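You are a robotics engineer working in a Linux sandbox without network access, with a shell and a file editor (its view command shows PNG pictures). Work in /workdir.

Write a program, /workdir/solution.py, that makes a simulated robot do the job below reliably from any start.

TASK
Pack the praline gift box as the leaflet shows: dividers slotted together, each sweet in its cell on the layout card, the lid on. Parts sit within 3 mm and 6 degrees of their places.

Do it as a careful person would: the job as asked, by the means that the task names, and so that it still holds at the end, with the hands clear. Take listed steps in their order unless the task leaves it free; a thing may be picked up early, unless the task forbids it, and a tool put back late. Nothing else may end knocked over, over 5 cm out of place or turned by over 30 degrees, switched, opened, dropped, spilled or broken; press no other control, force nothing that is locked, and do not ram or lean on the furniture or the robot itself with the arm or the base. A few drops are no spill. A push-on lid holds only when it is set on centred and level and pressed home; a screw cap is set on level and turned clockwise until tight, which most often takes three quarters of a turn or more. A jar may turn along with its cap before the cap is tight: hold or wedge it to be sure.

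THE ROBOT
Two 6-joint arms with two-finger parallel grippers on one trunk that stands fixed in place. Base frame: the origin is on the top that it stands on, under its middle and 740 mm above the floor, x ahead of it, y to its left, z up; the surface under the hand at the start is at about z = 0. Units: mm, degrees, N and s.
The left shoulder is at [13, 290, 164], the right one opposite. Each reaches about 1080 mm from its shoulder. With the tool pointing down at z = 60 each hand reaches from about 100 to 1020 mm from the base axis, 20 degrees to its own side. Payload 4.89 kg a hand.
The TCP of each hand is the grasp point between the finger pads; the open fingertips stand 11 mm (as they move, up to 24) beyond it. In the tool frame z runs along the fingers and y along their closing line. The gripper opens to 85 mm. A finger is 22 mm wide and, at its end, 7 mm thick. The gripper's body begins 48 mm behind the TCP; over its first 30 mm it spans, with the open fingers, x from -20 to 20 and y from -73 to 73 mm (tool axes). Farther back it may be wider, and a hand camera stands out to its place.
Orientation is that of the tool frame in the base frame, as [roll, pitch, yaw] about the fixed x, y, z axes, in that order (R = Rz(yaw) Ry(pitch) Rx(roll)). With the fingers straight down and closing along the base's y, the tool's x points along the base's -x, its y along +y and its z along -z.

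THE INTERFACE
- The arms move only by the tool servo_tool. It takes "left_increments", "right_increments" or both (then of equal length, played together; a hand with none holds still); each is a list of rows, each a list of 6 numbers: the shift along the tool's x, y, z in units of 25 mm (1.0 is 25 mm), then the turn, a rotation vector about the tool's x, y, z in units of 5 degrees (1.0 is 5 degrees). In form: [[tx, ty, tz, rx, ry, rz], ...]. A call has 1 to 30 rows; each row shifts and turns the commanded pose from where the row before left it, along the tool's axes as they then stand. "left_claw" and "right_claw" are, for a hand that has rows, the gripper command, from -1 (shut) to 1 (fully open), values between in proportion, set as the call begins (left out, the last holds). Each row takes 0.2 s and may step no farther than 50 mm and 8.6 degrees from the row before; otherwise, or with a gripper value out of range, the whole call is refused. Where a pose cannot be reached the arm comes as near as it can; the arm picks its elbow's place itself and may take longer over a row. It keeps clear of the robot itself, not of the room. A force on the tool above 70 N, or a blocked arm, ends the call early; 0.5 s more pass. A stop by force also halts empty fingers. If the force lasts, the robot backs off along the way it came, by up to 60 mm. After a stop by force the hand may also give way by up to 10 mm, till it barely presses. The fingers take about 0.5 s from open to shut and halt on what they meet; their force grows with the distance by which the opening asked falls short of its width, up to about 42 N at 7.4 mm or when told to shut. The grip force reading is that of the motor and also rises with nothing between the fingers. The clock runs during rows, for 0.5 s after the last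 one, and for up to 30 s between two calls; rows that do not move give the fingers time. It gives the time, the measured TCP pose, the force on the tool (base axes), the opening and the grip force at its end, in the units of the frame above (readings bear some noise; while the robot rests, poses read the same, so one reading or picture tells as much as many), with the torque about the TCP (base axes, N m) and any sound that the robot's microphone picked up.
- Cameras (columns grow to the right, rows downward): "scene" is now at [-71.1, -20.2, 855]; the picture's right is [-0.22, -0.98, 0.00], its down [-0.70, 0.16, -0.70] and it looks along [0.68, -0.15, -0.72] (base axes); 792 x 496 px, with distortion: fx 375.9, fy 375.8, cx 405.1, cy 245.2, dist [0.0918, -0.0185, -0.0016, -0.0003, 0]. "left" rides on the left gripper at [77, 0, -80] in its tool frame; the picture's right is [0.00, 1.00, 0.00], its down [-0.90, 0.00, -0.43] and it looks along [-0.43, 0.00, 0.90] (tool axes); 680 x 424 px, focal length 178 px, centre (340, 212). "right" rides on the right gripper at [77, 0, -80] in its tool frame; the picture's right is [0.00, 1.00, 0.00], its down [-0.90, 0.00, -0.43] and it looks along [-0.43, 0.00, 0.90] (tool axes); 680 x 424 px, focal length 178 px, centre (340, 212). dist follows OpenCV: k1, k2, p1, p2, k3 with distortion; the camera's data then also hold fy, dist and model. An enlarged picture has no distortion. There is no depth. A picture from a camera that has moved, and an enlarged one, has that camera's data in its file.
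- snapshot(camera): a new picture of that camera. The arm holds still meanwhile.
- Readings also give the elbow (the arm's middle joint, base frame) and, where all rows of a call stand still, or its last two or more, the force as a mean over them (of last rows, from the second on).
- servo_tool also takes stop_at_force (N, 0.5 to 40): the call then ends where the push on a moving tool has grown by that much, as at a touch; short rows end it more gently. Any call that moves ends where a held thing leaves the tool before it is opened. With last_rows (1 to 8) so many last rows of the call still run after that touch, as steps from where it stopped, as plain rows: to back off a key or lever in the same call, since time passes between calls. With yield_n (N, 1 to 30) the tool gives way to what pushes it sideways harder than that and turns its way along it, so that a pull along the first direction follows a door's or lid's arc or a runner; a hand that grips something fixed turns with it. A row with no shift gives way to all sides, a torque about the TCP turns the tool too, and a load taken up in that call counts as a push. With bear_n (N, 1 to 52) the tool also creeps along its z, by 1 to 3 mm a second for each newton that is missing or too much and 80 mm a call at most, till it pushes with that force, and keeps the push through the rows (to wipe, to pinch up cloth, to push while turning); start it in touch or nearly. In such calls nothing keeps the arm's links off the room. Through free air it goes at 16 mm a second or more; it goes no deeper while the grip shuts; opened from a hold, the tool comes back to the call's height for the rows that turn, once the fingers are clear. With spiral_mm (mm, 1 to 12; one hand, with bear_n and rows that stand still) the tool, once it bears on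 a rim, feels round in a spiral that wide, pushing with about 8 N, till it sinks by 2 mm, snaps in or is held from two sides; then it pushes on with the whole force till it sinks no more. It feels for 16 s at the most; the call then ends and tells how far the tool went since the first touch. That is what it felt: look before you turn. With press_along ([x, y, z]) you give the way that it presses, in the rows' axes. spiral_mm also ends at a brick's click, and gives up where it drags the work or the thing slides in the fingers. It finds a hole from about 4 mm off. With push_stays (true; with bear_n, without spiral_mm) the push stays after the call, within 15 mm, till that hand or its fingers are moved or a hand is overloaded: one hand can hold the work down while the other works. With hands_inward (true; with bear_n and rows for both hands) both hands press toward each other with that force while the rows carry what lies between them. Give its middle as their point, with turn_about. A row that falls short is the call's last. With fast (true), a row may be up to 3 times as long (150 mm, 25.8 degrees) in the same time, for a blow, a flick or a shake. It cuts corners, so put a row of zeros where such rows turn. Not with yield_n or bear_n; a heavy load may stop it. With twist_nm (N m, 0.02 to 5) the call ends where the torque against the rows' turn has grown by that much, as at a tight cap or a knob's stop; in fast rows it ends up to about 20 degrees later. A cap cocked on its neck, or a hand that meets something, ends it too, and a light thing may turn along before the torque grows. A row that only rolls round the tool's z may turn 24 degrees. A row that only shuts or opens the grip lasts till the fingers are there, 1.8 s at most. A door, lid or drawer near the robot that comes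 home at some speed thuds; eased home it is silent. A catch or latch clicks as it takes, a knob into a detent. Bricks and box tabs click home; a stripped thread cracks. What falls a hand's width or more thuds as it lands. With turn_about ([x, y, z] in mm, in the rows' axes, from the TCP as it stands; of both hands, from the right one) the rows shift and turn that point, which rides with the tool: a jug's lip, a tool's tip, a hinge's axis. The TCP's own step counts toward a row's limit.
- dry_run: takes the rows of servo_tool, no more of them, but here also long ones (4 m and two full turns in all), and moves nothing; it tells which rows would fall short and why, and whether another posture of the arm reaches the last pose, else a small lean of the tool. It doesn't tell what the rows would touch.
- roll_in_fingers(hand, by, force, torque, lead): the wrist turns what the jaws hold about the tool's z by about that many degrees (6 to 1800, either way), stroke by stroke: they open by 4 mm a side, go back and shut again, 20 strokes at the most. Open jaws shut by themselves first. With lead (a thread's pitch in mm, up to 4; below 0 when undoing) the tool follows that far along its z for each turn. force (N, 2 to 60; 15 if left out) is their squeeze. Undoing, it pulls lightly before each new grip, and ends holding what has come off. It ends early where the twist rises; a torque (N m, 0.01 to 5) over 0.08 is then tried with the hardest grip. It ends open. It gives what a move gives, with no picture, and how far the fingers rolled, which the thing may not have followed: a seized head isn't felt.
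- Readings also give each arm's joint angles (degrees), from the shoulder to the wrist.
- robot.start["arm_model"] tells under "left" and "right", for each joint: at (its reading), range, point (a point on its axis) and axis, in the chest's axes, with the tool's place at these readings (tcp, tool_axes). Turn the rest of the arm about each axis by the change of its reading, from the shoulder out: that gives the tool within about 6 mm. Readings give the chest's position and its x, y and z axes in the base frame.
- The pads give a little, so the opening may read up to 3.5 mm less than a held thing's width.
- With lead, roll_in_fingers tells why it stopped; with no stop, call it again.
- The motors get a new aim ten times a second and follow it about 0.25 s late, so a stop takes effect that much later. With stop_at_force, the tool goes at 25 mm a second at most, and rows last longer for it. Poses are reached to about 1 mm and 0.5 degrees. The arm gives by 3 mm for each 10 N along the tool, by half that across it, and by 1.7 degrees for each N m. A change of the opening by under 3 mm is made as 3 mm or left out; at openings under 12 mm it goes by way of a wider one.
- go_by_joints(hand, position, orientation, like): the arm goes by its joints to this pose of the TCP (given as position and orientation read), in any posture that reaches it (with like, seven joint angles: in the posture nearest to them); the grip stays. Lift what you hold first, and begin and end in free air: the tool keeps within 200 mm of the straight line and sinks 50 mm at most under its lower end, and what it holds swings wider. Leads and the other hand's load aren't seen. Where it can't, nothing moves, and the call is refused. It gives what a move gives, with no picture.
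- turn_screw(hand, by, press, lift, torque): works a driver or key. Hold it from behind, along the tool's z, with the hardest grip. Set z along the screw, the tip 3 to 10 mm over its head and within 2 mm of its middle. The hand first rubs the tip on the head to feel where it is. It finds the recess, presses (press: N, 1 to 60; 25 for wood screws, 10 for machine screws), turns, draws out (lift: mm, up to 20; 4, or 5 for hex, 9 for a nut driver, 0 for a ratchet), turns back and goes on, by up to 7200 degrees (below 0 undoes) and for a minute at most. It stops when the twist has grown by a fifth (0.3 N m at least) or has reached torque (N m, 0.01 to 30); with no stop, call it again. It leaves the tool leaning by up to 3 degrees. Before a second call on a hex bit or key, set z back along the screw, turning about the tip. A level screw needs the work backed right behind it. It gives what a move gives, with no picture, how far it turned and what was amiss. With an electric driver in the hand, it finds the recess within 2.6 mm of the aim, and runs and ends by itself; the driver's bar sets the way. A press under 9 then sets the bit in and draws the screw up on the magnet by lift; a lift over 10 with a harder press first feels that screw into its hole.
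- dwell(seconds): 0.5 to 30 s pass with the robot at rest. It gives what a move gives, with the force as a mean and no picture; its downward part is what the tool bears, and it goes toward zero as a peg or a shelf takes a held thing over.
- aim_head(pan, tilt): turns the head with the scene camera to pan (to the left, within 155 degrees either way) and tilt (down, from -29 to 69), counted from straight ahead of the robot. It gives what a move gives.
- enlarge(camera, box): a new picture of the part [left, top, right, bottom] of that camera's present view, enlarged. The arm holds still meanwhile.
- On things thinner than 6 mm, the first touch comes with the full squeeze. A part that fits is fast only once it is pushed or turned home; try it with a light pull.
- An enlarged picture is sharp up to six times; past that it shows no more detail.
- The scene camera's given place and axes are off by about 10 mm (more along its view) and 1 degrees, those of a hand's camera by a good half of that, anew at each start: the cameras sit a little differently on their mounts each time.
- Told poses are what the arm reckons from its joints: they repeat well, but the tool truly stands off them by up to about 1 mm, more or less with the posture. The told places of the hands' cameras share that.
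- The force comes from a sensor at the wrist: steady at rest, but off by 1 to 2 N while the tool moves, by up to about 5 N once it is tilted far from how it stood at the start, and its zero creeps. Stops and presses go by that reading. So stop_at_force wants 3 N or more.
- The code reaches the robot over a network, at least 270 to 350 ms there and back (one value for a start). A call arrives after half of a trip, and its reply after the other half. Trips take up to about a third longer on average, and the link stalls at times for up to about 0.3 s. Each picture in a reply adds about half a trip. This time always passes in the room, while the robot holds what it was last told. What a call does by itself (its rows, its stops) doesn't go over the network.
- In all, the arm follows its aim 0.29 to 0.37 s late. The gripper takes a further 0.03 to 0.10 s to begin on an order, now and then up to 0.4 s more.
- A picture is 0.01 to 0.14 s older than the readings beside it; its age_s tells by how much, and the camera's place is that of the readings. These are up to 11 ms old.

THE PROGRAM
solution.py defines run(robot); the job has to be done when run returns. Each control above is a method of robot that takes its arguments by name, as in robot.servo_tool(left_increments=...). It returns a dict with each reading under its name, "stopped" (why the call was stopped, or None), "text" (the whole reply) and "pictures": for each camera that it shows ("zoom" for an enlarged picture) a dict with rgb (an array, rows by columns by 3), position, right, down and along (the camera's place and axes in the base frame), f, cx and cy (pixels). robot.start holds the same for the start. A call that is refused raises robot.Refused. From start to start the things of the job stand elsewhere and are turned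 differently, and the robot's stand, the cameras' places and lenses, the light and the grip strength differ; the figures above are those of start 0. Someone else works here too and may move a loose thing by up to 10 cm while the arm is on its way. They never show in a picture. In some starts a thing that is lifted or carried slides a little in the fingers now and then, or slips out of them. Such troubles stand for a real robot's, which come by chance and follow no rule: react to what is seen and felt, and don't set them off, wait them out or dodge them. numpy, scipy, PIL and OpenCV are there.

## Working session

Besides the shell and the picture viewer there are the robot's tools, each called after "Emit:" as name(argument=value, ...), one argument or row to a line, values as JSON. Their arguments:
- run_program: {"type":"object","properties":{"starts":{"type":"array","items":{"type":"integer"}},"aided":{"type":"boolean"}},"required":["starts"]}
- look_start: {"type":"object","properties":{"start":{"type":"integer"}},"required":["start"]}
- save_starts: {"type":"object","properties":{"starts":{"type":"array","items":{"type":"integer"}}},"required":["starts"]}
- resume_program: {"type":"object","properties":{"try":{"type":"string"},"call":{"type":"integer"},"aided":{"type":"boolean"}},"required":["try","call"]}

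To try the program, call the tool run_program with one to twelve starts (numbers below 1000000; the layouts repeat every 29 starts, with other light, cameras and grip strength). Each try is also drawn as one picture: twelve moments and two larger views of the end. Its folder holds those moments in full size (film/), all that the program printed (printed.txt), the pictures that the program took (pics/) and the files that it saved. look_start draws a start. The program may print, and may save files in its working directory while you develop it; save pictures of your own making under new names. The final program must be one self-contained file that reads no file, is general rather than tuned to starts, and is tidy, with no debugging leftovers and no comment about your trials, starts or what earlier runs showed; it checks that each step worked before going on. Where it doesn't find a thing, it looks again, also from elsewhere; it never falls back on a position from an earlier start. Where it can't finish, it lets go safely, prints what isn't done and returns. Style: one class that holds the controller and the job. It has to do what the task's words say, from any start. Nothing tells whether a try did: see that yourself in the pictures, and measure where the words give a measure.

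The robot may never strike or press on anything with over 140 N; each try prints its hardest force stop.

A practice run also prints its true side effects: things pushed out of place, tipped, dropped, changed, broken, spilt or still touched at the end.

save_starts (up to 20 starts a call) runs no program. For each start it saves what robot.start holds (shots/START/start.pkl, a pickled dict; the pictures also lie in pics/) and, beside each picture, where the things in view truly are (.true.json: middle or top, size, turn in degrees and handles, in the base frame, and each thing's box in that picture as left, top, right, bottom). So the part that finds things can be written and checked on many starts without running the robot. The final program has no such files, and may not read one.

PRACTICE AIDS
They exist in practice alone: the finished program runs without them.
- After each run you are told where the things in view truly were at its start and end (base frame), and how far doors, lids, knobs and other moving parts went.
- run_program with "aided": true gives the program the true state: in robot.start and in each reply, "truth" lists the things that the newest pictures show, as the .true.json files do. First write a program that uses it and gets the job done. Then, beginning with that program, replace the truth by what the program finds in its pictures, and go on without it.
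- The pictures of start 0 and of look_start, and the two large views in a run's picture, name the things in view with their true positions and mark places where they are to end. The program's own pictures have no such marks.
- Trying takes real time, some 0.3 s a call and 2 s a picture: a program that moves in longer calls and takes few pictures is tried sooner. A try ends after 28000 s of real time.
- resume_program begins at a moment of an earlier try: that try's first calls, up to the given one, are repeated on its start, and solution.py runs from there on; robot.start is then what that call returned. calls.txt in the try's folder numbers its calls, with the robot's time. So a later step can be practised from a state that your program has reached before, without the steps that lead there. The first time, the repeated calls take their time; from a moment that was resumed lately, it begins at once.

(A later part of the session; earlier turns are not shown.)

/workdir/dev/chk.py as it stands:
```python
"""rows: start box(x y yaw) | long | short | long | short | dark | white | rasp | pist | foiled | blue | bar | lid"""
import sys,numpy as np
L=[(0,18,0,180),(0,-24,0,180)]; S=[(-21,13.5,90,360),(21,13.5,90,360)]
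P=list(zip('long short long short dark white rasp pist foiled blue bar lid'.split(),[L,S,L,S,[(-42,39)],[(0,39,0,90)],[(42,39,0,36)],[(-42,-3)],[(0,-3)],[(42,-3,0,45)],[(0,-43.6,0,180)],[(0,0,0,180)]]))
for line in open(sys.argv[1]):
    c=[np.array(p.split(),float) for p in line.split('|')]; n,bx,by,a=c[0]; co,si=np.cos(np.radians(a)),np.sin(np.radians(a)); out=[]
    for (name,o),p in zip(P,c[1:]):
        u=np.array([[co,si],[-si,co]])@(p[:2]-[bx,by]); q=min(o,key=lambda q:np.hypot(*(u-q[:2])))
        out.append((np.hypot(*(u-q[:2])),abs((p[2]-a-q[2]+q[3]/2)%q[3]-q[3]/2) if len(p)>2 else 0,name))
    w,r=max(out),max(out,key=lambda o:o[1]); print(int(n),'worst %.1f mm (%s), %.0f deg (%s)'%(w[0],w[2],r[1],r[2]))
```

Emit:
run_program(
  starts=[267,268,269,270,271,272,273,274,275,276],
  aided=false,
)

```text
start 267: the program ran to its end; ended at 745 s after 378 calls; force stops 0; side effects: none; picture: runs/079_start267/film.png
truly, at the start (base frame, mm): gift box middle [732.0, 390.0, 11.0], turned 135.0 degrees; long divider middle [879.0, 221.0, 15.0], turned 135.0 degrees; short divider middle [941.0, 283.0, 15.0], turned 135.0 degrees; long divider middle [848.0, 190.0, 15.0], turned 135.0 degrees; short divider middle [910.0, 252.0, 15.0], turned 135.0 degrees; dark praline middle [534.0, 505.0, 16.0], turned 135.0 degrees; white praline middle [605.0, 509.0, 15.0], turned 134.0 degrees; raspberry praline middle [492.0, 547.0, 16.0], turned 141.0 degrees; pistachio praline middle [535.0, 569.0, 15.0], turned 138.0 degrees; foiled praline middle [575.0, 463.0, 16.0], turned 138.0 degrees; blueberry praline middle [580.0, 551.0, 15.0], turned 135.0 degrees; marzipan bar middle [614.0, 578.0, 15.0], turned 132.0 degrees; ribboned lid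 middle [1010.0, 85.0, 26.0], turned 162.0 degrees; layout card middle [782.0, 27.0, 89.0], turned 140.0 degrees; praline leaflet middle [476.0, 327.0, 133.0], turned 129.0 degrees
truly, at the end (base frame, mm): gift box middle [732.0, 389.0, 11.0], turned 135.0 degrees; long divider middle [718.0, 376.0, 16.0], turned 135.0 degrees; short divider middle [737.0, 365.0, 16.0], turned -135.0 degrees; long divider middle [748.0, 406.0, 16.0], turned 135.0 degrees; short divider middle [707.0, 394.0, 16.0], turned -135.0 degrees; dark praline middle [734.0, 331.0, 19.0], turned 134.0 degrees; white praline middle [704.0, 360.0, 18.0], turned 134.0 degrees; raspberry praline middle [674.0, 390.0, 19.0], turned 135.0 degrees; pistachio praline middle [763.0, 361.0, 18.0], turned 138.0 degrees; foiled praline middle [734.0, 391.0, 19.0], turned 139.0 degrees; blueberry praline middle [704.0, 421.0, 18.0], turned 137.0 degrees; marzipan bar middle [762.0, 419.0, 18.0], turned 135.0 degrees; ribboned lid middle [732.0, 388.0, 32.0], turned 135.0 degrees; praline leaflet middle [476.0, 327.0, 133.0], turned 129.0 degrees; layout card middle [782.0, 27.0, 89.0], turned 140.0 degrees; stamp body middle [530.0, -601.0, 37.0], turned -45.0 degrees
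The box is packed and its lid is on.

start 268: the program ran to its end; ended at 688 s after 361 calls; force stops 0; side effects: none; picture: runs/079_start268/film.png
truly, at the start (base frame, mm): gift box middle [752.0, -207.0, 11.0], turned 90.0 degrees; long divider middle [728.0, -415.0, 15.0], turned 90.0 degrees; short divider middle [816.0, -415.0, 15.0], turned 90.0 degrees; long divider middle [684.0, -415.0, 15.0], turned 90.0 degrees; short divider middle [772.0, -415.0, 15.0], turned 90.0 degrees; dark praline middle [701.0, 28.0, 16.0], turned 80.0 degrees; white praline middle [754.0, -17.0, 15.0], turned 93.0 degrees; raspberry praline middle [690.0, 92.0, 16.0], turned 87.0 degrees; pistachio praline middle [741.0, 89.0, 15.0], turned 98.0 degrees; foiled praline middle [683.0, -36.0, 16.0], turned 95.0 degrees; blueberry praline middle [750.0, 40.0, 15.0], turned 70.0 degrees; marzipan bar middle [802.0, 17.0, 15.0], turned 86.0 degrees; ribboned lid middle [690.0, -640.0, 26.0], turned 58.0 degrees; praline leaflet middle [510.0, -65.0, 133.0], turned 81.0 degrees; layout card middle [480.0, -439.0, 89.0], turned 94.0 degrees
truly, at the end (base frame, mm): gift box middle [752.0, -206.0, 11.0], turned 91.0 degrees; long divider middle [734.0, -206.0, 16.0], turned 91.0 degrees; short divider middle [739.0, -227.0, 16.0], turned -180.0 degrees; long divider middle [776.0, -205.0, 16.0], turned 91.0 degrees; short divider middle [738.0, -185.0, 16.0], turned -179.0 degrees; dark praline middle [714.0, -249.0, 19.0], turned 76.0 degrees; white praline middle [714.0, -206.0, 18.0], turned 91.0 degrees; raspberry praline middle [713.0, -165.0, 19.0], turned 88.0 degrees; pistachio praline middle [756.0, -247.0, 18.0], turned 99.0 degrees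; foiled praline middle [755.0, -206.0, 19.0], turned 93.0 degrees; blueberry praline middle [755.0, -164.0, 18.0], turned 94.0 degrees; marzipan bar middle [795.0, -206.0, 18.0], turned 91.0 degrees; ribboned lid middle [752.0, -206.0, 32.0], turned 91.0 degrees; praline leaflet middle [510.0, -65.0, 133.0], turned 81.0 degrees
Trying again: stopped in row 4 (right hand): the held thing left the tool; the commanded pose is now the measured one.
The box is packed and its lid is on.

start 269: the program ran to its end; ended at 663 s after 356 calls; force stops 0; side effects: none; picture: runs/079_start269/film.png
truly, at the start (base frame, mm): gift box middle [759.0, -203.0, 11.0], turned 86.0 degrees; long divider middle [728.0, -415.0, 15.0], turned 90.0 degrees; short divider middle [816.0, -415.0, 15.0], turned 90.0 degrees; long divider middle [684.0, -415.0, 15.0], turned 90.0 degrees; short divider middle [772.0, -415.0, 15.0], turned 90.0 degrees; dark praline middle [687.0, 25.0, 16.0], turned 83.0 degrees; white praline middle [729.0, -17.0, 15.0], turned 92.0 degrees; raspberry praline middle [702.0, 95.0, 16.0], turned 79.0 degrees; pistachio praline middle [750.0, 87.0, 15.0], turned 90.0 degrees; foiled praline middle [687.0, -40.0, 16.0], turned 93.0 degrees; blueberry praline middle [745.0, 38.0, 15.0], turned 102.0 degrees; marzipan bar middle [793.0, 36.0, 15.0], turned 92.0 degrees; ribboned lid middle [836.0, -619.0, 26.0], turned 96.0 degrees; layout card middle [488.0, -534.0, 89.0], turned 70.0 degrees; praline leaflet middle [504.0, -55.0, 133.0], turned 97.0 degrees
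truly, at the end (base frame, mm): gift box middle [758.0, -203.0, 11.0], turned 86.0 degrees; long divider middle [740.0, -202.0, 16.0], turned 86.0 degrees; short divider middle [743.0, -223.0, 16.0], turned 177.0 degrees; long divider middle [782.0, -205.0, 16.0], turned 87.0 degrees; short divider middle [746.0, -182.0, 16.0], turned 176.0 degrees; dark praline middle [716.0, -242.0, 19.0], turned 83.0 degrees; white praline middle [720.0, -200.0, 18.0], turned 86.0 degrees; raspberry praline middle [721.0, -158.0, 19.0], turned 90.0 degrees; pistachio praline middle [759.0, -245.0, 18.0], turned 93.0 degrees; foiled praline middle [761.0, -203.0, 19.0], turned 93.0 degrees; blueberry praline middle [763.0, -161.0, 18.0], turned 83.0 degrees; marzipan bar middle [802.0, -206.0, 18.0], turned 86.0 degrees; ribboned lid middle [758.0, -203.0, 32.0], turned 86.0 degrees; praline leaflet middle [504.0, -55.0, 133.0], turned 97.0 degrees; layout card middle [488.0, -534.0, 89.0], turned 70.0 degrees
The box is packed and its lid is on.

start 270: the program ran to its end; ended at 751 s after 378 calls; force stops 0; side effects: none; picture: runs/079_start270/film.png
truly, at the start (base frame, mm): gift box middle [743.0, 387.0, 11.0], turned 142.0 degrees; long divider middle [879.0, 221.0, 15.0], turned 135.0 degrees; short divider middle [941.0, 283.0, 15.0], turned 135.0 degrees; long divider middle [848.0, 190.0, 15.0], turned 135.0 degrees; short divider middle [910.0, 252.0, 15.0], turned 135.0 degrees; dark praline middle [533.0, 512.0, 16.0], turned 132.0 degrees; white praline middle [611.0, 514.0, 15.0], turned 137.0 degrees; raspberry praline middle [497.0, 559.0, 16.0], turned 132.0 degrees; pistachio praline middle [530.0, 599.0, 15.0], turned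 138.0 degrees; foiled praline middle [572.0, 473.0, 16.0], turned 143.0 degrees; blueberry praline middle [561.0, 557.0, 15.0], turned 134.0 degrees; marzipan bar middle [616.0, 585.0, 15.0], turned 135.0 degrees; ribboned lid middle [1086.0, 149.0, 26.0], turned 118.0 degrees; praline leaflet middle [460.0, 351.0, 133.0], turned 137.0 degrees; layout card middle [795.0, -9.0, 89.0], turned 155.0 degrees
truly, at the end (base frame, mm): gift box middle [743.0, 387.0, 11.0], turned 142.0 degrees; long divider middle [732.0, 373.0, 16.0], turned 142.0 degrees; short divider middle [751.0, 364.0, 16.0], turned -128.0 degrees; long divider middle [757.0, 407.0, 16.0], turned 142.0 degrees; short divider middle [718.0, 390.0, 16.0], turned -128.0 degrees; dark praline middle [752.0, 331.0, 19.0], turned 129.0 degrees; white praline middle [719.0, 356.0, 18.0], turned 142.0 degrees; raspberry praline middle [686.0, 382.0, 19.0], turned 141.0 degrees; pistachio praline middle [777.0, 364.0, 18.0], turned 136.0 degrees; foiled praline middle [745.0, 389.0, 19.0], turned 145.0 degrees; blueberry praline middle [711.0, 416.0, 18.0], turned 145.0 degrees; marzipan bar middle [770.0, 422.0, 18.0], turned 142.0 degrees; ribboned lid middle [743.0, 388.0, 32.0], turned 142.0 degrees; praline leaflet middle [460.0, 351.0, 133.0], turned 137.0 degrees; layout card middle [795.0, -9.0, 89.0], turned 155.0 degrees; stamp body middle [530.0, -601.0, 37.0], turned -45.0 degrees
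The box is packed and its lid is on.

start 271: the program ran to its end; ended at 649 s after 357 calls; force stops 0; side effects: none; picture: runs/079_start271/film.png
truly, at the start (base frame, mm): gift box middle [363.0, 112.0, 11.0], turned -91.0 degrees; long divider middle [372.0, 315.0, 15.0], turned -90.0 degrees; short divider middle [284.0, 315.0, 15.0], turned -90.0 degrees; long divider middle [416.0, 315.0, 15.0], turned -90.0 degrees; short divider middle [328.0, 315.0, 15.0], turned -90.0 degrees; dark praline middle [412.0, -141.0, 16.0], turned -86.0 degrees; white praline middle [353.0, -87.0, 15.0], turned -101.0 degrees; raspberry praline middle [404.0, -194.0, 16.0], turned -83.0 degrees; pistachio praline middle [358.0, -177.0, 15.0], turned -95.0 degrees; foiled praline middle [410.0, -64.0, 16.0], turned -74.0 degrees; blueberry praline middle [347.0, -132.0, 15.0], turned -93.0 degrees; marzipan bar middle [288.0, -120.0, 15.0], turned -96.0 degrees; ribboned lid middle [266.0, 503.0, 26.0], turned -83.0 degrees; layout card middle [574.0, 310.0, 89.0], turned -73.0 degrees; praline leaflet middle [619.0, -68.0, 133.0], turned -89.0 degrees
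truly, at the end (base frame, mm): gift box middle [364.0, 112.0, 11.0], turned -91.0 degrees; long divider middle [382.0, 111.0, 16.0], turned -91.0 degrees; short divider middle [377.0, 90.0, 16.0], turned -1.0 degrees; long divider middle [340.0, 111.0, 16.0], turned -91.0 degrees; short divider middle [378.0, 132.0, 16.0], turned -1.0 degrees; dark praline middle [403.0, 154.0, 19.0], turned -87.0 degrees; white praline middle [402.0, 111.0, 18.0], turned -91.0 degrees; raspberry praline middle [401.0, 69.0, 19.0], turned -93.0 degrees; pistachio praline middle [361.0, 154.0, 18.0], turned -95.0 degrees; foiled praline middle [360.0, 112.0, 19.0], turned -75.0 degrees; blueberry praline middle [361.0, 70.0, 18.0], turned -93.0 degrees; marzipan bar middle [320.0, 112.0, 18.0], turned -91.0 degrees; ribboned lid middle [364.0, 112.0, 32.0], turned -91.0 degrees; praline leaflet middle [619.0, -68.0, 133.0], turned -89.0 degrees; layout card middle [574.0, 310.0, 89.0], turned -73.0 degrees
Trying again: stopped in row 5 (left hand): the held thing left the tool; the commanded pose is now the measured one.
The box is packed and its lid is on.

start 272: the program ran to its end; ended at 617 s after 321 calls; force stops 0; side effects: none; picture: runs/079_start272/film.png
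truly, at the start (base frame, mm): gift box middle [756.0, -188.0, 11.0], turned 92.0 degrees; long divider middle [728.0, -415.0, 15.0], turned 90.0 degrees; short divider middle [816.0, -415.0, 15.0], turned 90.0 degrees; long divider middle [684.0, -415.0, 15.0], turned 90.0 degrees; short divider middle [772.0, -415.0, 15.0], turned 90.0 degrees; dark praline middle [688.0, 22.0, 16.0], turned 71.0 degrees; white praline middle [753.0, -14.0, 15.0], turned 80.0 degrees; raspberry praline middle [682.0, 95.0, 16.0], turned 99.0 degrees; pistachio praline middle [741.0, 85.0, 15.0], turned 96.0 degrees; foiled praline middle [691.0, -24.0, 16.0], turned 89.0 degrees; blueberry praline middle [749.0, 36.0, 15.0], turned 76.0 degrees; marzipan bar middle [802.0, 34.0, 15.0], turned 96.0 degrees; ribboned lid middle [734.0, -640.0, 26.0], turned 94.0 degrees; praline leaflet middle [507.0, -68.0, 133.0], turned 87.0 degrees; layout card middle [549.0, -571.0, 89.0], turned 85.0 degrees
truly, at the end (base frame, mm): gift box middle [756.0, -188.0, 11.0], turned 92.0 degrees; long divider middle [738.0, -190.0, 16.0], turned 92.0 degrees; short divider middle [743.0, -210.0, 16.0], turned -178.0 degrees; long divider middle [780.0, -188.0, 16.0], turned 92.0 degrees; short divider middle [742.0, -169.0, 16.0], turned -178.0 degrees; dark praline middle [719.0, -231.0, 19.0], turned 69.0 degrees; white praline middle [717.0, -190.0, 18.0], turned 92.0 degrees; raspberry praline middle [716.0, -148.0, 19.0], turned 89.0 degrees; pistachio praline middle [762.0, -230.0, 18.0], turned 96.0 degrees; foiled praline middle [758.0, -188.0, 19.0], turned 90.0 degrees; blueberry praline middle [757.0, -146.0, 18.0], turned 90.0 degrees; marzipan bar middle [799.0, -187.0, 18.0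], turned 92.0 degrees; ribboned lid middle [756.0, -189.0, 32.0], turned 92.0 degrees; praline leaflet middle [507.0, -68.0, 133.0], turned 87.0 degrees; layout card middle [549.0, -571.0, 89.0], turned 85.0 degrees
The box is packed and its lid is on.

start 273: the program ran to its end; ended at 683 s after 346 calls; force stops 0; side effects: none; picture: runs/079_start273/film.png
truly, at the start (base frame, mm): gift box middle [747.0, -217.0, 11.0], turned 86.0 degrees; long divider middle [728.0, -415.0, 15.0], turned 90.0 degrees; short divider middle [816.0, -415.0, 15.0], turned 90.0 degrees; long divider middle [684.0, -415.0, 15.0], turned 90.0 degrees; short divider middle [772.0, -415.0, 15.0], turned 90.0 degrees; dark praline middle [699.0, 41.0, 16.0], turned 101.0 degrees; white praline middle [728.0, -14.0, 15.0], turned 94.0 degrees; raspberry praline middle [702.0, 88.0, 16.0], turned 90.0 degrees; pistachio praline middle [756.0, 74.0, 15.0], turned 82.0 degrees; foiled praline middle [681.0, -17.0, 16.0], turned 86.0 degrees; blueberry praline middle [750.0, 30.0, 15.0], turned 90.0 degrees; marzipan bar middle [815.0, 17.0, 15.0], turned 92.0 degrees; ribboned lid middle [778.0, -571.0, 26.0], turned 90.0 degrees; praline leaflet middle [508.0, -57.0, 133.0], turned 94.0 degrees; layout card middle [575.0, -564.0, 89.0], turned 86.0 degrees
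truly, at the end (base frame, mm): gift box middle [745.0, -217.0, 11.0], turned 87.0 degrees; long divider middle [728.0, -216.0, 16.0], turned 87.0 degrees; short divider middle [731.0, -238.0, 16.0], turned 177.0 degrees; long divider middle [769.0, -219.0, 16.0], turned 87.0 degrees; short divider middle [733.0, -196.0, 16.0], turned 177.0 degrees; dark praline middle [705.0, -257.0, 19.0], turned 100.0 degrees; white praline middle [706.0, -215.0, 18.0], turned 87.0 degrees; raspberry praline middle [709.0, -172.0, 19.0], turned 86.0 degrees; pistachio praline middle [746.0, -259.0, 18.0], turned 84.0 degrees; foiled praline middle [748.0, -217.0, 19.0], turned 87.0 degrees; blueberry praline middle [751.0, -175.0, 18.0], turned 84.0 degrees; marzipan bar middle [790.0, -220.0, 18.0], turned 87.0 degrees; ribboned lid middle [746.0, -217.0, 32.0], turned 87.0 degrees; praline leaflet middle [508.0, -57.0, 133.0], turned 94.0 degrees; layout card middle [575.0, -564.0, 89.0], turned 86.0 degrees
The box is packed and its lid is on.

start 274: the program ran to its end; ended at 697 s after 358 calls; force stops 0; side effects: none; picture: runs/079_start274/film.png
truly, at the start (base frame, mm): gift box middle [761.0, -198.0, 11.0], turned 95.0 degrees; long divider middle [728.0, -415.0, 15.0], turned 90.0 degrees; short divider middle [816.0, -415.0, 15.0], turned 90.0 degrees; long divider middle [684.0, -415.0, 15.0], turned 90.0 degrees; short divider middle [772.0, -415.0, 15.0], turned 90.0 degrees; dark praline middle [693.0, 45.0, 16.0], turned 90.0 degrees; white praline middle [731.0, -17.0, 15.0], turned 96.0 degrees; raspberry praline middle [685.0, 87.0, 16.0], turned 90.0 degrees; pistachio praline middle [732.0, 94.0, 15.0], turned 78.0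 degrees; foiled praline middle [685.0, -27.0, 16.0], turned 90.0 degrees; blueberry praline middle [739.0, 46.0, 15.0], turned 89.0 degrees; marzipan bar middle [807.0, 37.0, 15.0], turned 89.0 degrees; ribboned lid middle [758.0, -611.0, 26.0], turned 102.0 degrees; layout card middle [475.0, -508.0, 89.0], turned 105.0 degrees; praline leaflet middle [488.0, -64.0, 133.0], turned 89.0 degrees
truly, at the end (base frame, mm): gift box middle [760.0, -199.0, 11.0], turned 95.0 degrees; long divider middle [742.0, -201.0, 16.0], turned 95.0 degrees; short divider middle [749.0, -222.0, 16.0], turned -175.0 degrees; long divider middle [784.0, -198.0, 16.0], turned 95.0 degrees; short divider middle [745.0, -180.0, 16.0], turned -175.0 degrees; dark praline middle [725.0, -244.0, 19.0], turned 87.0 degrees; white praline middle [722.0, -202.0, 18.0], turned 95.0 degrees; raspberry praline middle [717.0, -161.0, 19.0], turned 93.0 degrees; pistachio praline middle [767.0, -241.0, 18.0], turned 78.0 degrees; foiled praline middle [763.0, -199.0, 19.0], turned 93.0 degrees; blueberry praline middle [759.0, -157.0, 18.0], turned 93.0 degrees; marzipan bar middle [803.0, -195.0, 18.0], turned 95.0 degrees; ribboned lid middle [760.0, -200.0, 32.0], turned 95.0 degrees; praline leaflet middle [488.0, -64.0, 133.0], turned 89.0 degrees; layout card middle [475.0, -508.0, 89.0], turned 105.0 degrees
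The box is packed and its lid is on.

start 275: the program ran to its end; ended at 2837 s after 1234 calls; force stops 0; side effects: pb dark broken; picture: runs/079_start275/film.png
truly, at the start (base frame, mm): gift box middle [735.0, 406.0, 11.0], turned 129.0 degrees; long divider middle [879.0, 221.0, 15.0], turned 135.0 degrees; short divider middle [941.0, 283.0, 15.0], turned 135.0 degrees; long divider middle [848.0, 190.0, 15.0], turned 135.0 degrees; short divider middle [910.0, 252.0, 15.0], turned 135.0 degrees; dark praline middle [537.0, 513.0, 16.0], turned 141.0 degrees; white praline middle [596.0, 507.0, 15.0], turned 131.0 degrees; raspberry praline middle [486.0, 560.0, 16.0], turned 135.0 degrees; pistachio praline middle [540.0, 593.0, 15.0], turned 132.0 degrees; foiled praline middle [574.0, 465.0, 16.0], turned 135.0 degrees; blueberry praline middle [571.0, 548.0, 15.0], turned 136.0 degrees; marzipan bar middle [628.0, 588.0, 15.0], turned 131.0 degrees; ribboned lid middle [1028.0, 50.0, 26.0], turned 125.0 degrees; praline leaflet middle [473.0, 344.0, 133.0], turned 132.0 degrees
truly, at the end (base frame, mm): gift box middle [735.0, 405.0, 11.0], turned 128.0 degrees; long divider middle [721.0, 393.0, 16.0], turned 128.0 degrees; short divider middle [738.0, 379.0, 16.0], turned -141.0 degrees; long divider middle [754.0, 419.0, 16.0], turned 128.0 degrees; short divider middle [712.0, 413.0, 16.0], turned -142.0 degrees; dark praline middle [532.0, 523.0, 16.0], turned 142.0 degrees; white praline middle [626.0, 511.0, 15.0], turned 134.0 degrees; raspberry praline middle [486.0, 560.0, 16.0], turned 135.0 degrees; pistachio praline middle [540.0, 593.0, 15.0], turned 132.0 degrees; foiled praline middle [574.0, 465.0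, 16.0], turned 135.0 degrees; blueberry praline middle [571.0, 548.0, 15.0], turned 136.0 degrees; marzipan bar middle [628.0, 588.0, 15.0], turned 131.0 degrees; ribboned lid middle [1028.0, 50.0, 26.0], turned 125.0 degrees; praline leaflet middle [477.0, 348.0, 133.0], turned 132.0 degrees; stamp body middle [530.0, -601.0, 37.0], turned -45.0 degrees
Trying again: the fingers missed the dark praline.
Trying again: could not measure the dark praline.
Trying again: the fingers missed the dark praline.
Trying again: the fingers missed the dark praline.
Trying again: could not measure the dark praline.
Trying again: the fingers missed the dark praline.
Trying again: the fingers missed the dark praline.
Trying again: the dark praline has moved.
Trying again: could not measure the dark praline.
Trying again: the dark praline has moved.
Trying again: could not measure the dark praline.
Trying again: the fingers missed the dark praline.
Trying again: could not measure the dark praline.
Trying again: the dark praline has moved.
Trying again: could not measure the dark praline.
Trying again: the fingers missed the dark praline.
Gave up: the dark praline would not go into its place. Not packed: dark praline, white praline, raspberry praline, pistachio praline, foiled praline, blueberry praline, marzipan bar, lid.

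start 276: the program ran to its end; ended at 783 s after 393 calls; force stops 0; side effects: none; picture: runs/079_start276/film.png
truly, at the start (base frame, mm): gift box middle [746.0, -214.0, 11.0], turned 95.0 degrees; long divider middle [728.0, -415.0, 15.0], turned 90.0 degrees; short divider middle [816.0, -415.0, 15.0], turned 90.0 degrees; long divider middle [684.0, -415.0, 15.0], turned 90.0 degrees; short divider middle [772.0, -415.0, 15.0], turned 90.0 degrees; dark praline middle [685.0, 25.0, 16.0], turned 91.0 degrees; white praline middle [750.0, -27.0, 15.0], turned 90.0 degrees; raspberry praline middle [691.0, 97.0, 16.0], turned 100.0 degrees; pistachio praline middle [744.0, 92.0, 15.0], turned 97.0 degrees; foiled praline middle [698.0, -35.0, 16.0], turned 102.0 degrees; blueberry praline middle [745.0, 25.0, 15.0], turned 75.0 degrees; marzipan bar middle [811.0, 31.0, 15.0], turned 93.0 degrees; ribboned lid middle [817.0, -589.0, 26.0], turned 114.0 degrees; layout card middle [511.0, -495.0, 89.0], turned 107.0 degrees; praline leaflet middle [514.0, -77.0, 133.0], turned 84.0 degrees
truly, at the end (base frame, mm): gift box middle [745.0, -214.0, 11.0], turned 95.0 degrees; long divider middle [727.0, -215.0, 16.0], turned 95.0 degrees; short divider middle [733.0, -235.0, 16.0], turned -175.0 degrees; long divider middle [769.0, -212.0, 16.0], turned 95.0 degrees; short divider middle [730.0, -194.0, 16.0], turned -175.0 degrees; dark praline middle [710.0, -259.0, 19.0], turned 92.0 degrees; white praline middle [706.0, -217.0, 18.0], turned 95.0 degrees; raspberry praline middle [703.0, -175.0, 19.0], turned 98.0 degrees; pistachio praline middle [752.0, -255.0, 18.0], turned 94.0 degrees; foiled praline middle [747.0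, -213.0, 19.0], turned 102.0 degrees; blueberry praline middle [744.0, -172.0, 18.0], turned 92.0 degrees; marzipan bar middle [788.0, -209.0, 18.0], turned 95.0 degrees; ribboned lid middle [745.0, -214.0, 32.0], turned 95.0 degrees; praline leaflet middle [514.0, -77.0, 133.0], turned 84.0 degrees; layout card middle [511.0, -495.0, 89.0], turned 107.0 degrees
Trying again: stopped in row 1 (right hand): the held thing left the tool; the commanded pose is now the measured one.
Trying again: stopped in row 9 (right hand): the held thing left the tool; the commanded pose is now the measured one.
The box is packed and its lid is on.
```

```bash
cd /workdir; cmp solution.py final_v6.py && echo "solution = v6"
cat > dev/ends079.txt <<'E'
267 732 389 135 | 718 376 135 | 737 365 -135 | 748 406 135 | 707 394 -135 | 734 331 | 704 360 134 | 674 390 135 | 763 361 | 734 391 | 704 421 137 | 762 419 135 | 732 388 135
268 752 -206 91 | 734 -206 91 | 739 -227 -180 | 776 -205 91 | 738 -185 -179 | 714 -249 | 714 -206 91 | 713 -165 88 | 756 -247 | 755 -206 | 755 -164 94 | 795 -206 91 | 752 -206 91
269 758 -203 86 | 740 -202 86 | 743 -223 177 | 782 -205 87 | 746 -182 176 | 716 -242 | 720 -200 86 | 721 -158 90 | 759 -245 | 761 -203 | 763 -161 83 | 802 -206 86 | 758 -203 86
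270 743 387 142 | 732 373 142 | 751 364 -128 | 757 407 142 | 718 390 -128 | 752 331 | 719 356 142 | 686 382 141 | 777 364 | 745 389 | 711 416 145 | 770 422 142 | 743 388 142
271 364 112 -91 | 382 111 -91 | 377 90 -1 | 340 111 -91 | 378 132 -1 | 403 154 | 402 111 -91 | 401 69 -93 | 361 154 | 360 112 | 361 70 -93 | 320 112 -91 | 364 112 -91
272 756 -188 92 | 738 -190 92 | 743 -210 -178 | 780 -188 92 | 742 -169 -178 | 719 -231 | 717 -190 92 | 716 -148 89 | 762 -230 | 758 -188 | 757 -146 90 | 799 -187 92 | 756 -189 92
273 745 -217 87 | 728 -216 87 | 731 -238 177 | 769 -219 87 | 733 -196 177 | 705 -257 | 706 -215 87 | 709 -172 86 | 746 -259 | 748 -217 | 751 -175 84 | 790 -220 87 | 746 -217 87
274 760 -199 95 | 742 -201 95 | 749 -222 -175 | 784 -198 95 | 745 -180 -175 | 725 -244 | 722 -202 95 | 717 -161 93 | 767 -241 | 763 -199 | 759 -157 93 | 803 -195 95 | 760 -200 95
276 745 -214 95 | 727 -215 95 | 733 -235 -175 | 769 -212 95 | 730 -194 -175 | 710 -259 | 706 -217 95 | 703 -175 98 | 752 -255 | 747 -213 | 744 -172 92 | 788 -209 95 | 745 -214 95
E
head -2 dev/ends076.txt; cd dev; python3 chk.py ends079.txt; ls ../runs/079_start275/pics | grep png | tr '\n' ' ' | cut -c1-1800
```

```text
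solution = v6
250 744 400 141 | 733 386 141 | 753 376 -127 | 759 419 142 | 720 403 -127 | 753 344 | 720 369 141 | 687 396 140 | 780 377 | 745 402 | 714 429 145 | 772 433 141 | 745 400 141
252 754 376 142 | 744 362 142 | 763 352 -128 | 769 395 142 | 730 378 -127 | 764 319 | 731 345 142 | 698 370 103 | 790 352 | 756 378 | 724 403 145 | 781 410 143 | 755 376 142
267 worst 1.5 mm (white), 2 deg (blue)
268 worst 1.2 mm (white), 3 deg (rasp)
269 worst 1.1 mm (rasp), 4 deg (rasp)
270 worst 1.3 mm (long), 3 deg (blue)
271 worst 1.4 mm (long), 2 deg (rasp)
272 worst 1.5 mm (pist), 3 deg (rasp)
273 worst 1.6 mm (bar), 3 deg (blue)
274 worst 1.1 mm (long), 2 deg (rasp)
276 worst 1.3 mm (bar), 3 deg (rasp)
000_left.png 000_right.png 000_scene.png 006_left.png 007_right.png 008_scene.png 012_zoom.png 013_zoom.png 014_zoom.png 017_zoom.png 018_zoom.png 019_zoom.png 022_zoom.png 025_zoom.png 027_zoom.png 030_zoom.png 033_zoom.png 035_zoom.png 038_zoom.png 039_zoom.png 040_zoom.png 041_zoom.png 044_zoom.png 045_zoom.png 046_zoom.png 047_zoom.png 050_zoom.png 051_zoom.png 052_zoom.png 053_zoom.png 055_zoom.png 056_zoom.png 057_zoom.png 058_zoom.png 061_zoom.png 063_zoom.png 066_zoom.png 068_zoom.png 069_zoom.png 070_zoom.png 072_zoom.png 073_zoom.png 077_zoom.png 079_zoom.png 082_zoom.png 092_zoom.png 098_zoom.png 1000_zoom.png 1009_zoom.png 100_zoom.png 1011_zoom.png 1013_zoom.png 1015_zoom.png 1018_zoom.png 1020_zoom.png 1022_zoom.png 1024_zoom.png 1026_zoom.png 1029_zoom.png 1031_zoom.png 1034_zoom.png 1036_zoom.png 1038_zoom.png 103_zoom.png 1040_zoom.png 1042_zoom.png 1044_zoom.png 1046_zoom.png 1048_zoom.png 1050_zoom.png 1053_zoom.png 1056_zoom.png 1058_zoom.png 105_zoom.png 1061_zoom.png 1063_zoom.png 1065_zoom.png 1067_zoom.png 1069_zoom.png 1071_zoom.png 1073_zoom.png 1076_zoom.png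 1079_zoom.png 107_zoom.png 1082_zoom.png 1084_zoom.png 1086_zoom.png 1088_zoom.png 1090_zoom.png 1092_zoom.png 1094_zoom.png 1096_zoom.png 1098_zoom.png 1100_zoom.png 1102_zoom.png 1104_zoom.png 1106_zoom.png 1108_zoom.png 1109_zoom.png 1113_zoom.png 1115_zoom.png 1118_zoom.png 1119_zoom.png 1121_zoom.png 1123_zoom.png 1125_zoom.png 1126_zoom.png 1128_zoom.png 1130_zoom.png 1132_zoom.png 1133_zoom.png 1135_zoom.png 1137_zoom.png 1139_zoom.png 1140_zoom.png 1144_zoom.png 1146_zoom.png 1148_zoom.png 114_zoom.png 1150_zoom.png 1152_zoom.png 1154_zoom.png 1156_zoom.png 1158_zoom.png 1162_zoom.png 1164_zoom.png 1166_zoom.png 1168_zoom.png 1170_zoom.png 1172_zoom.png 1175_zoom.png 1177_zoom.png 
```

View /workdir/runs/079_start275/film.png

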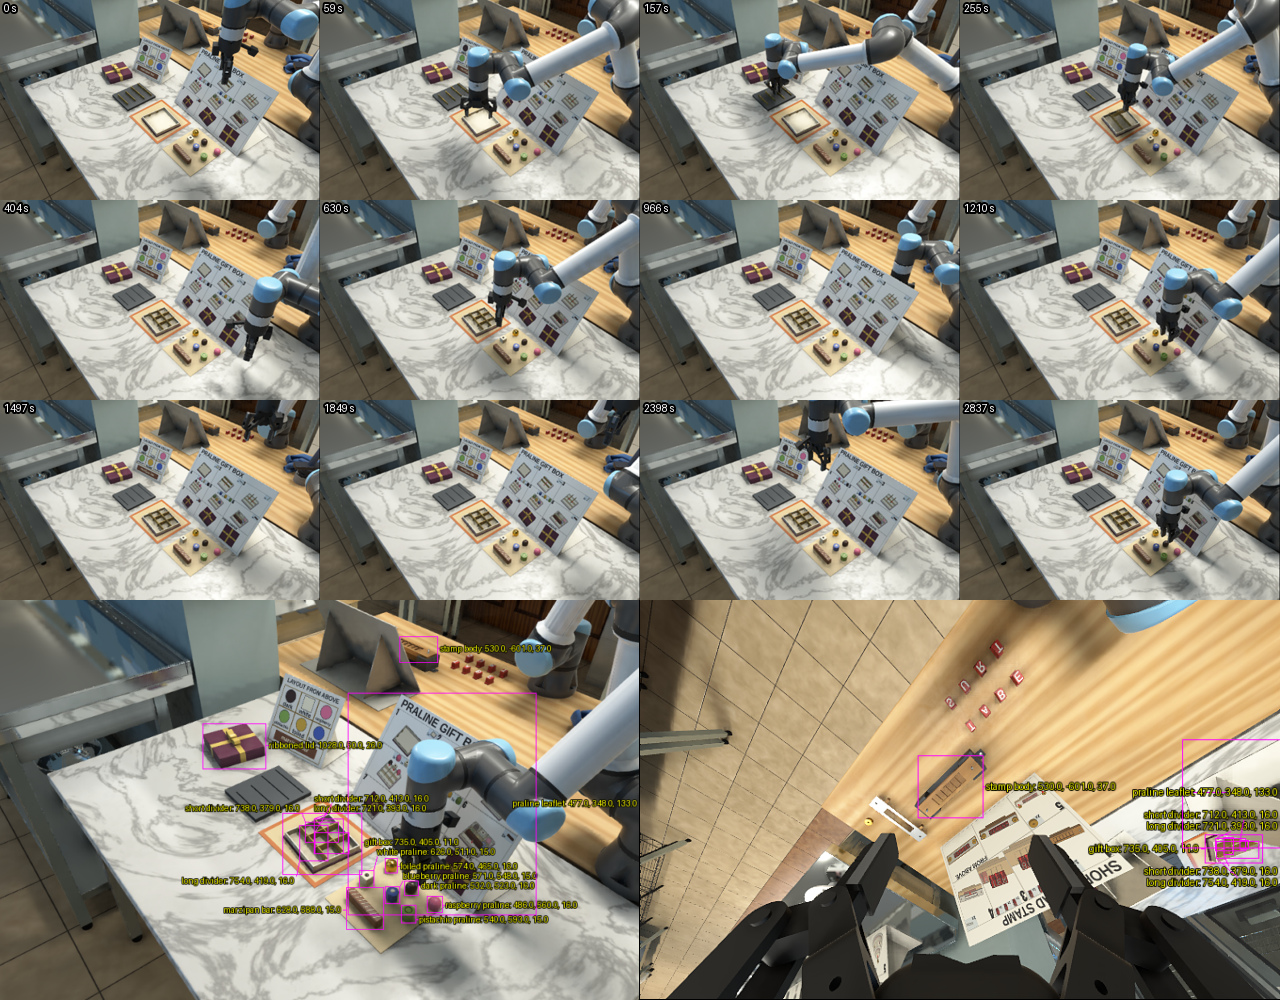

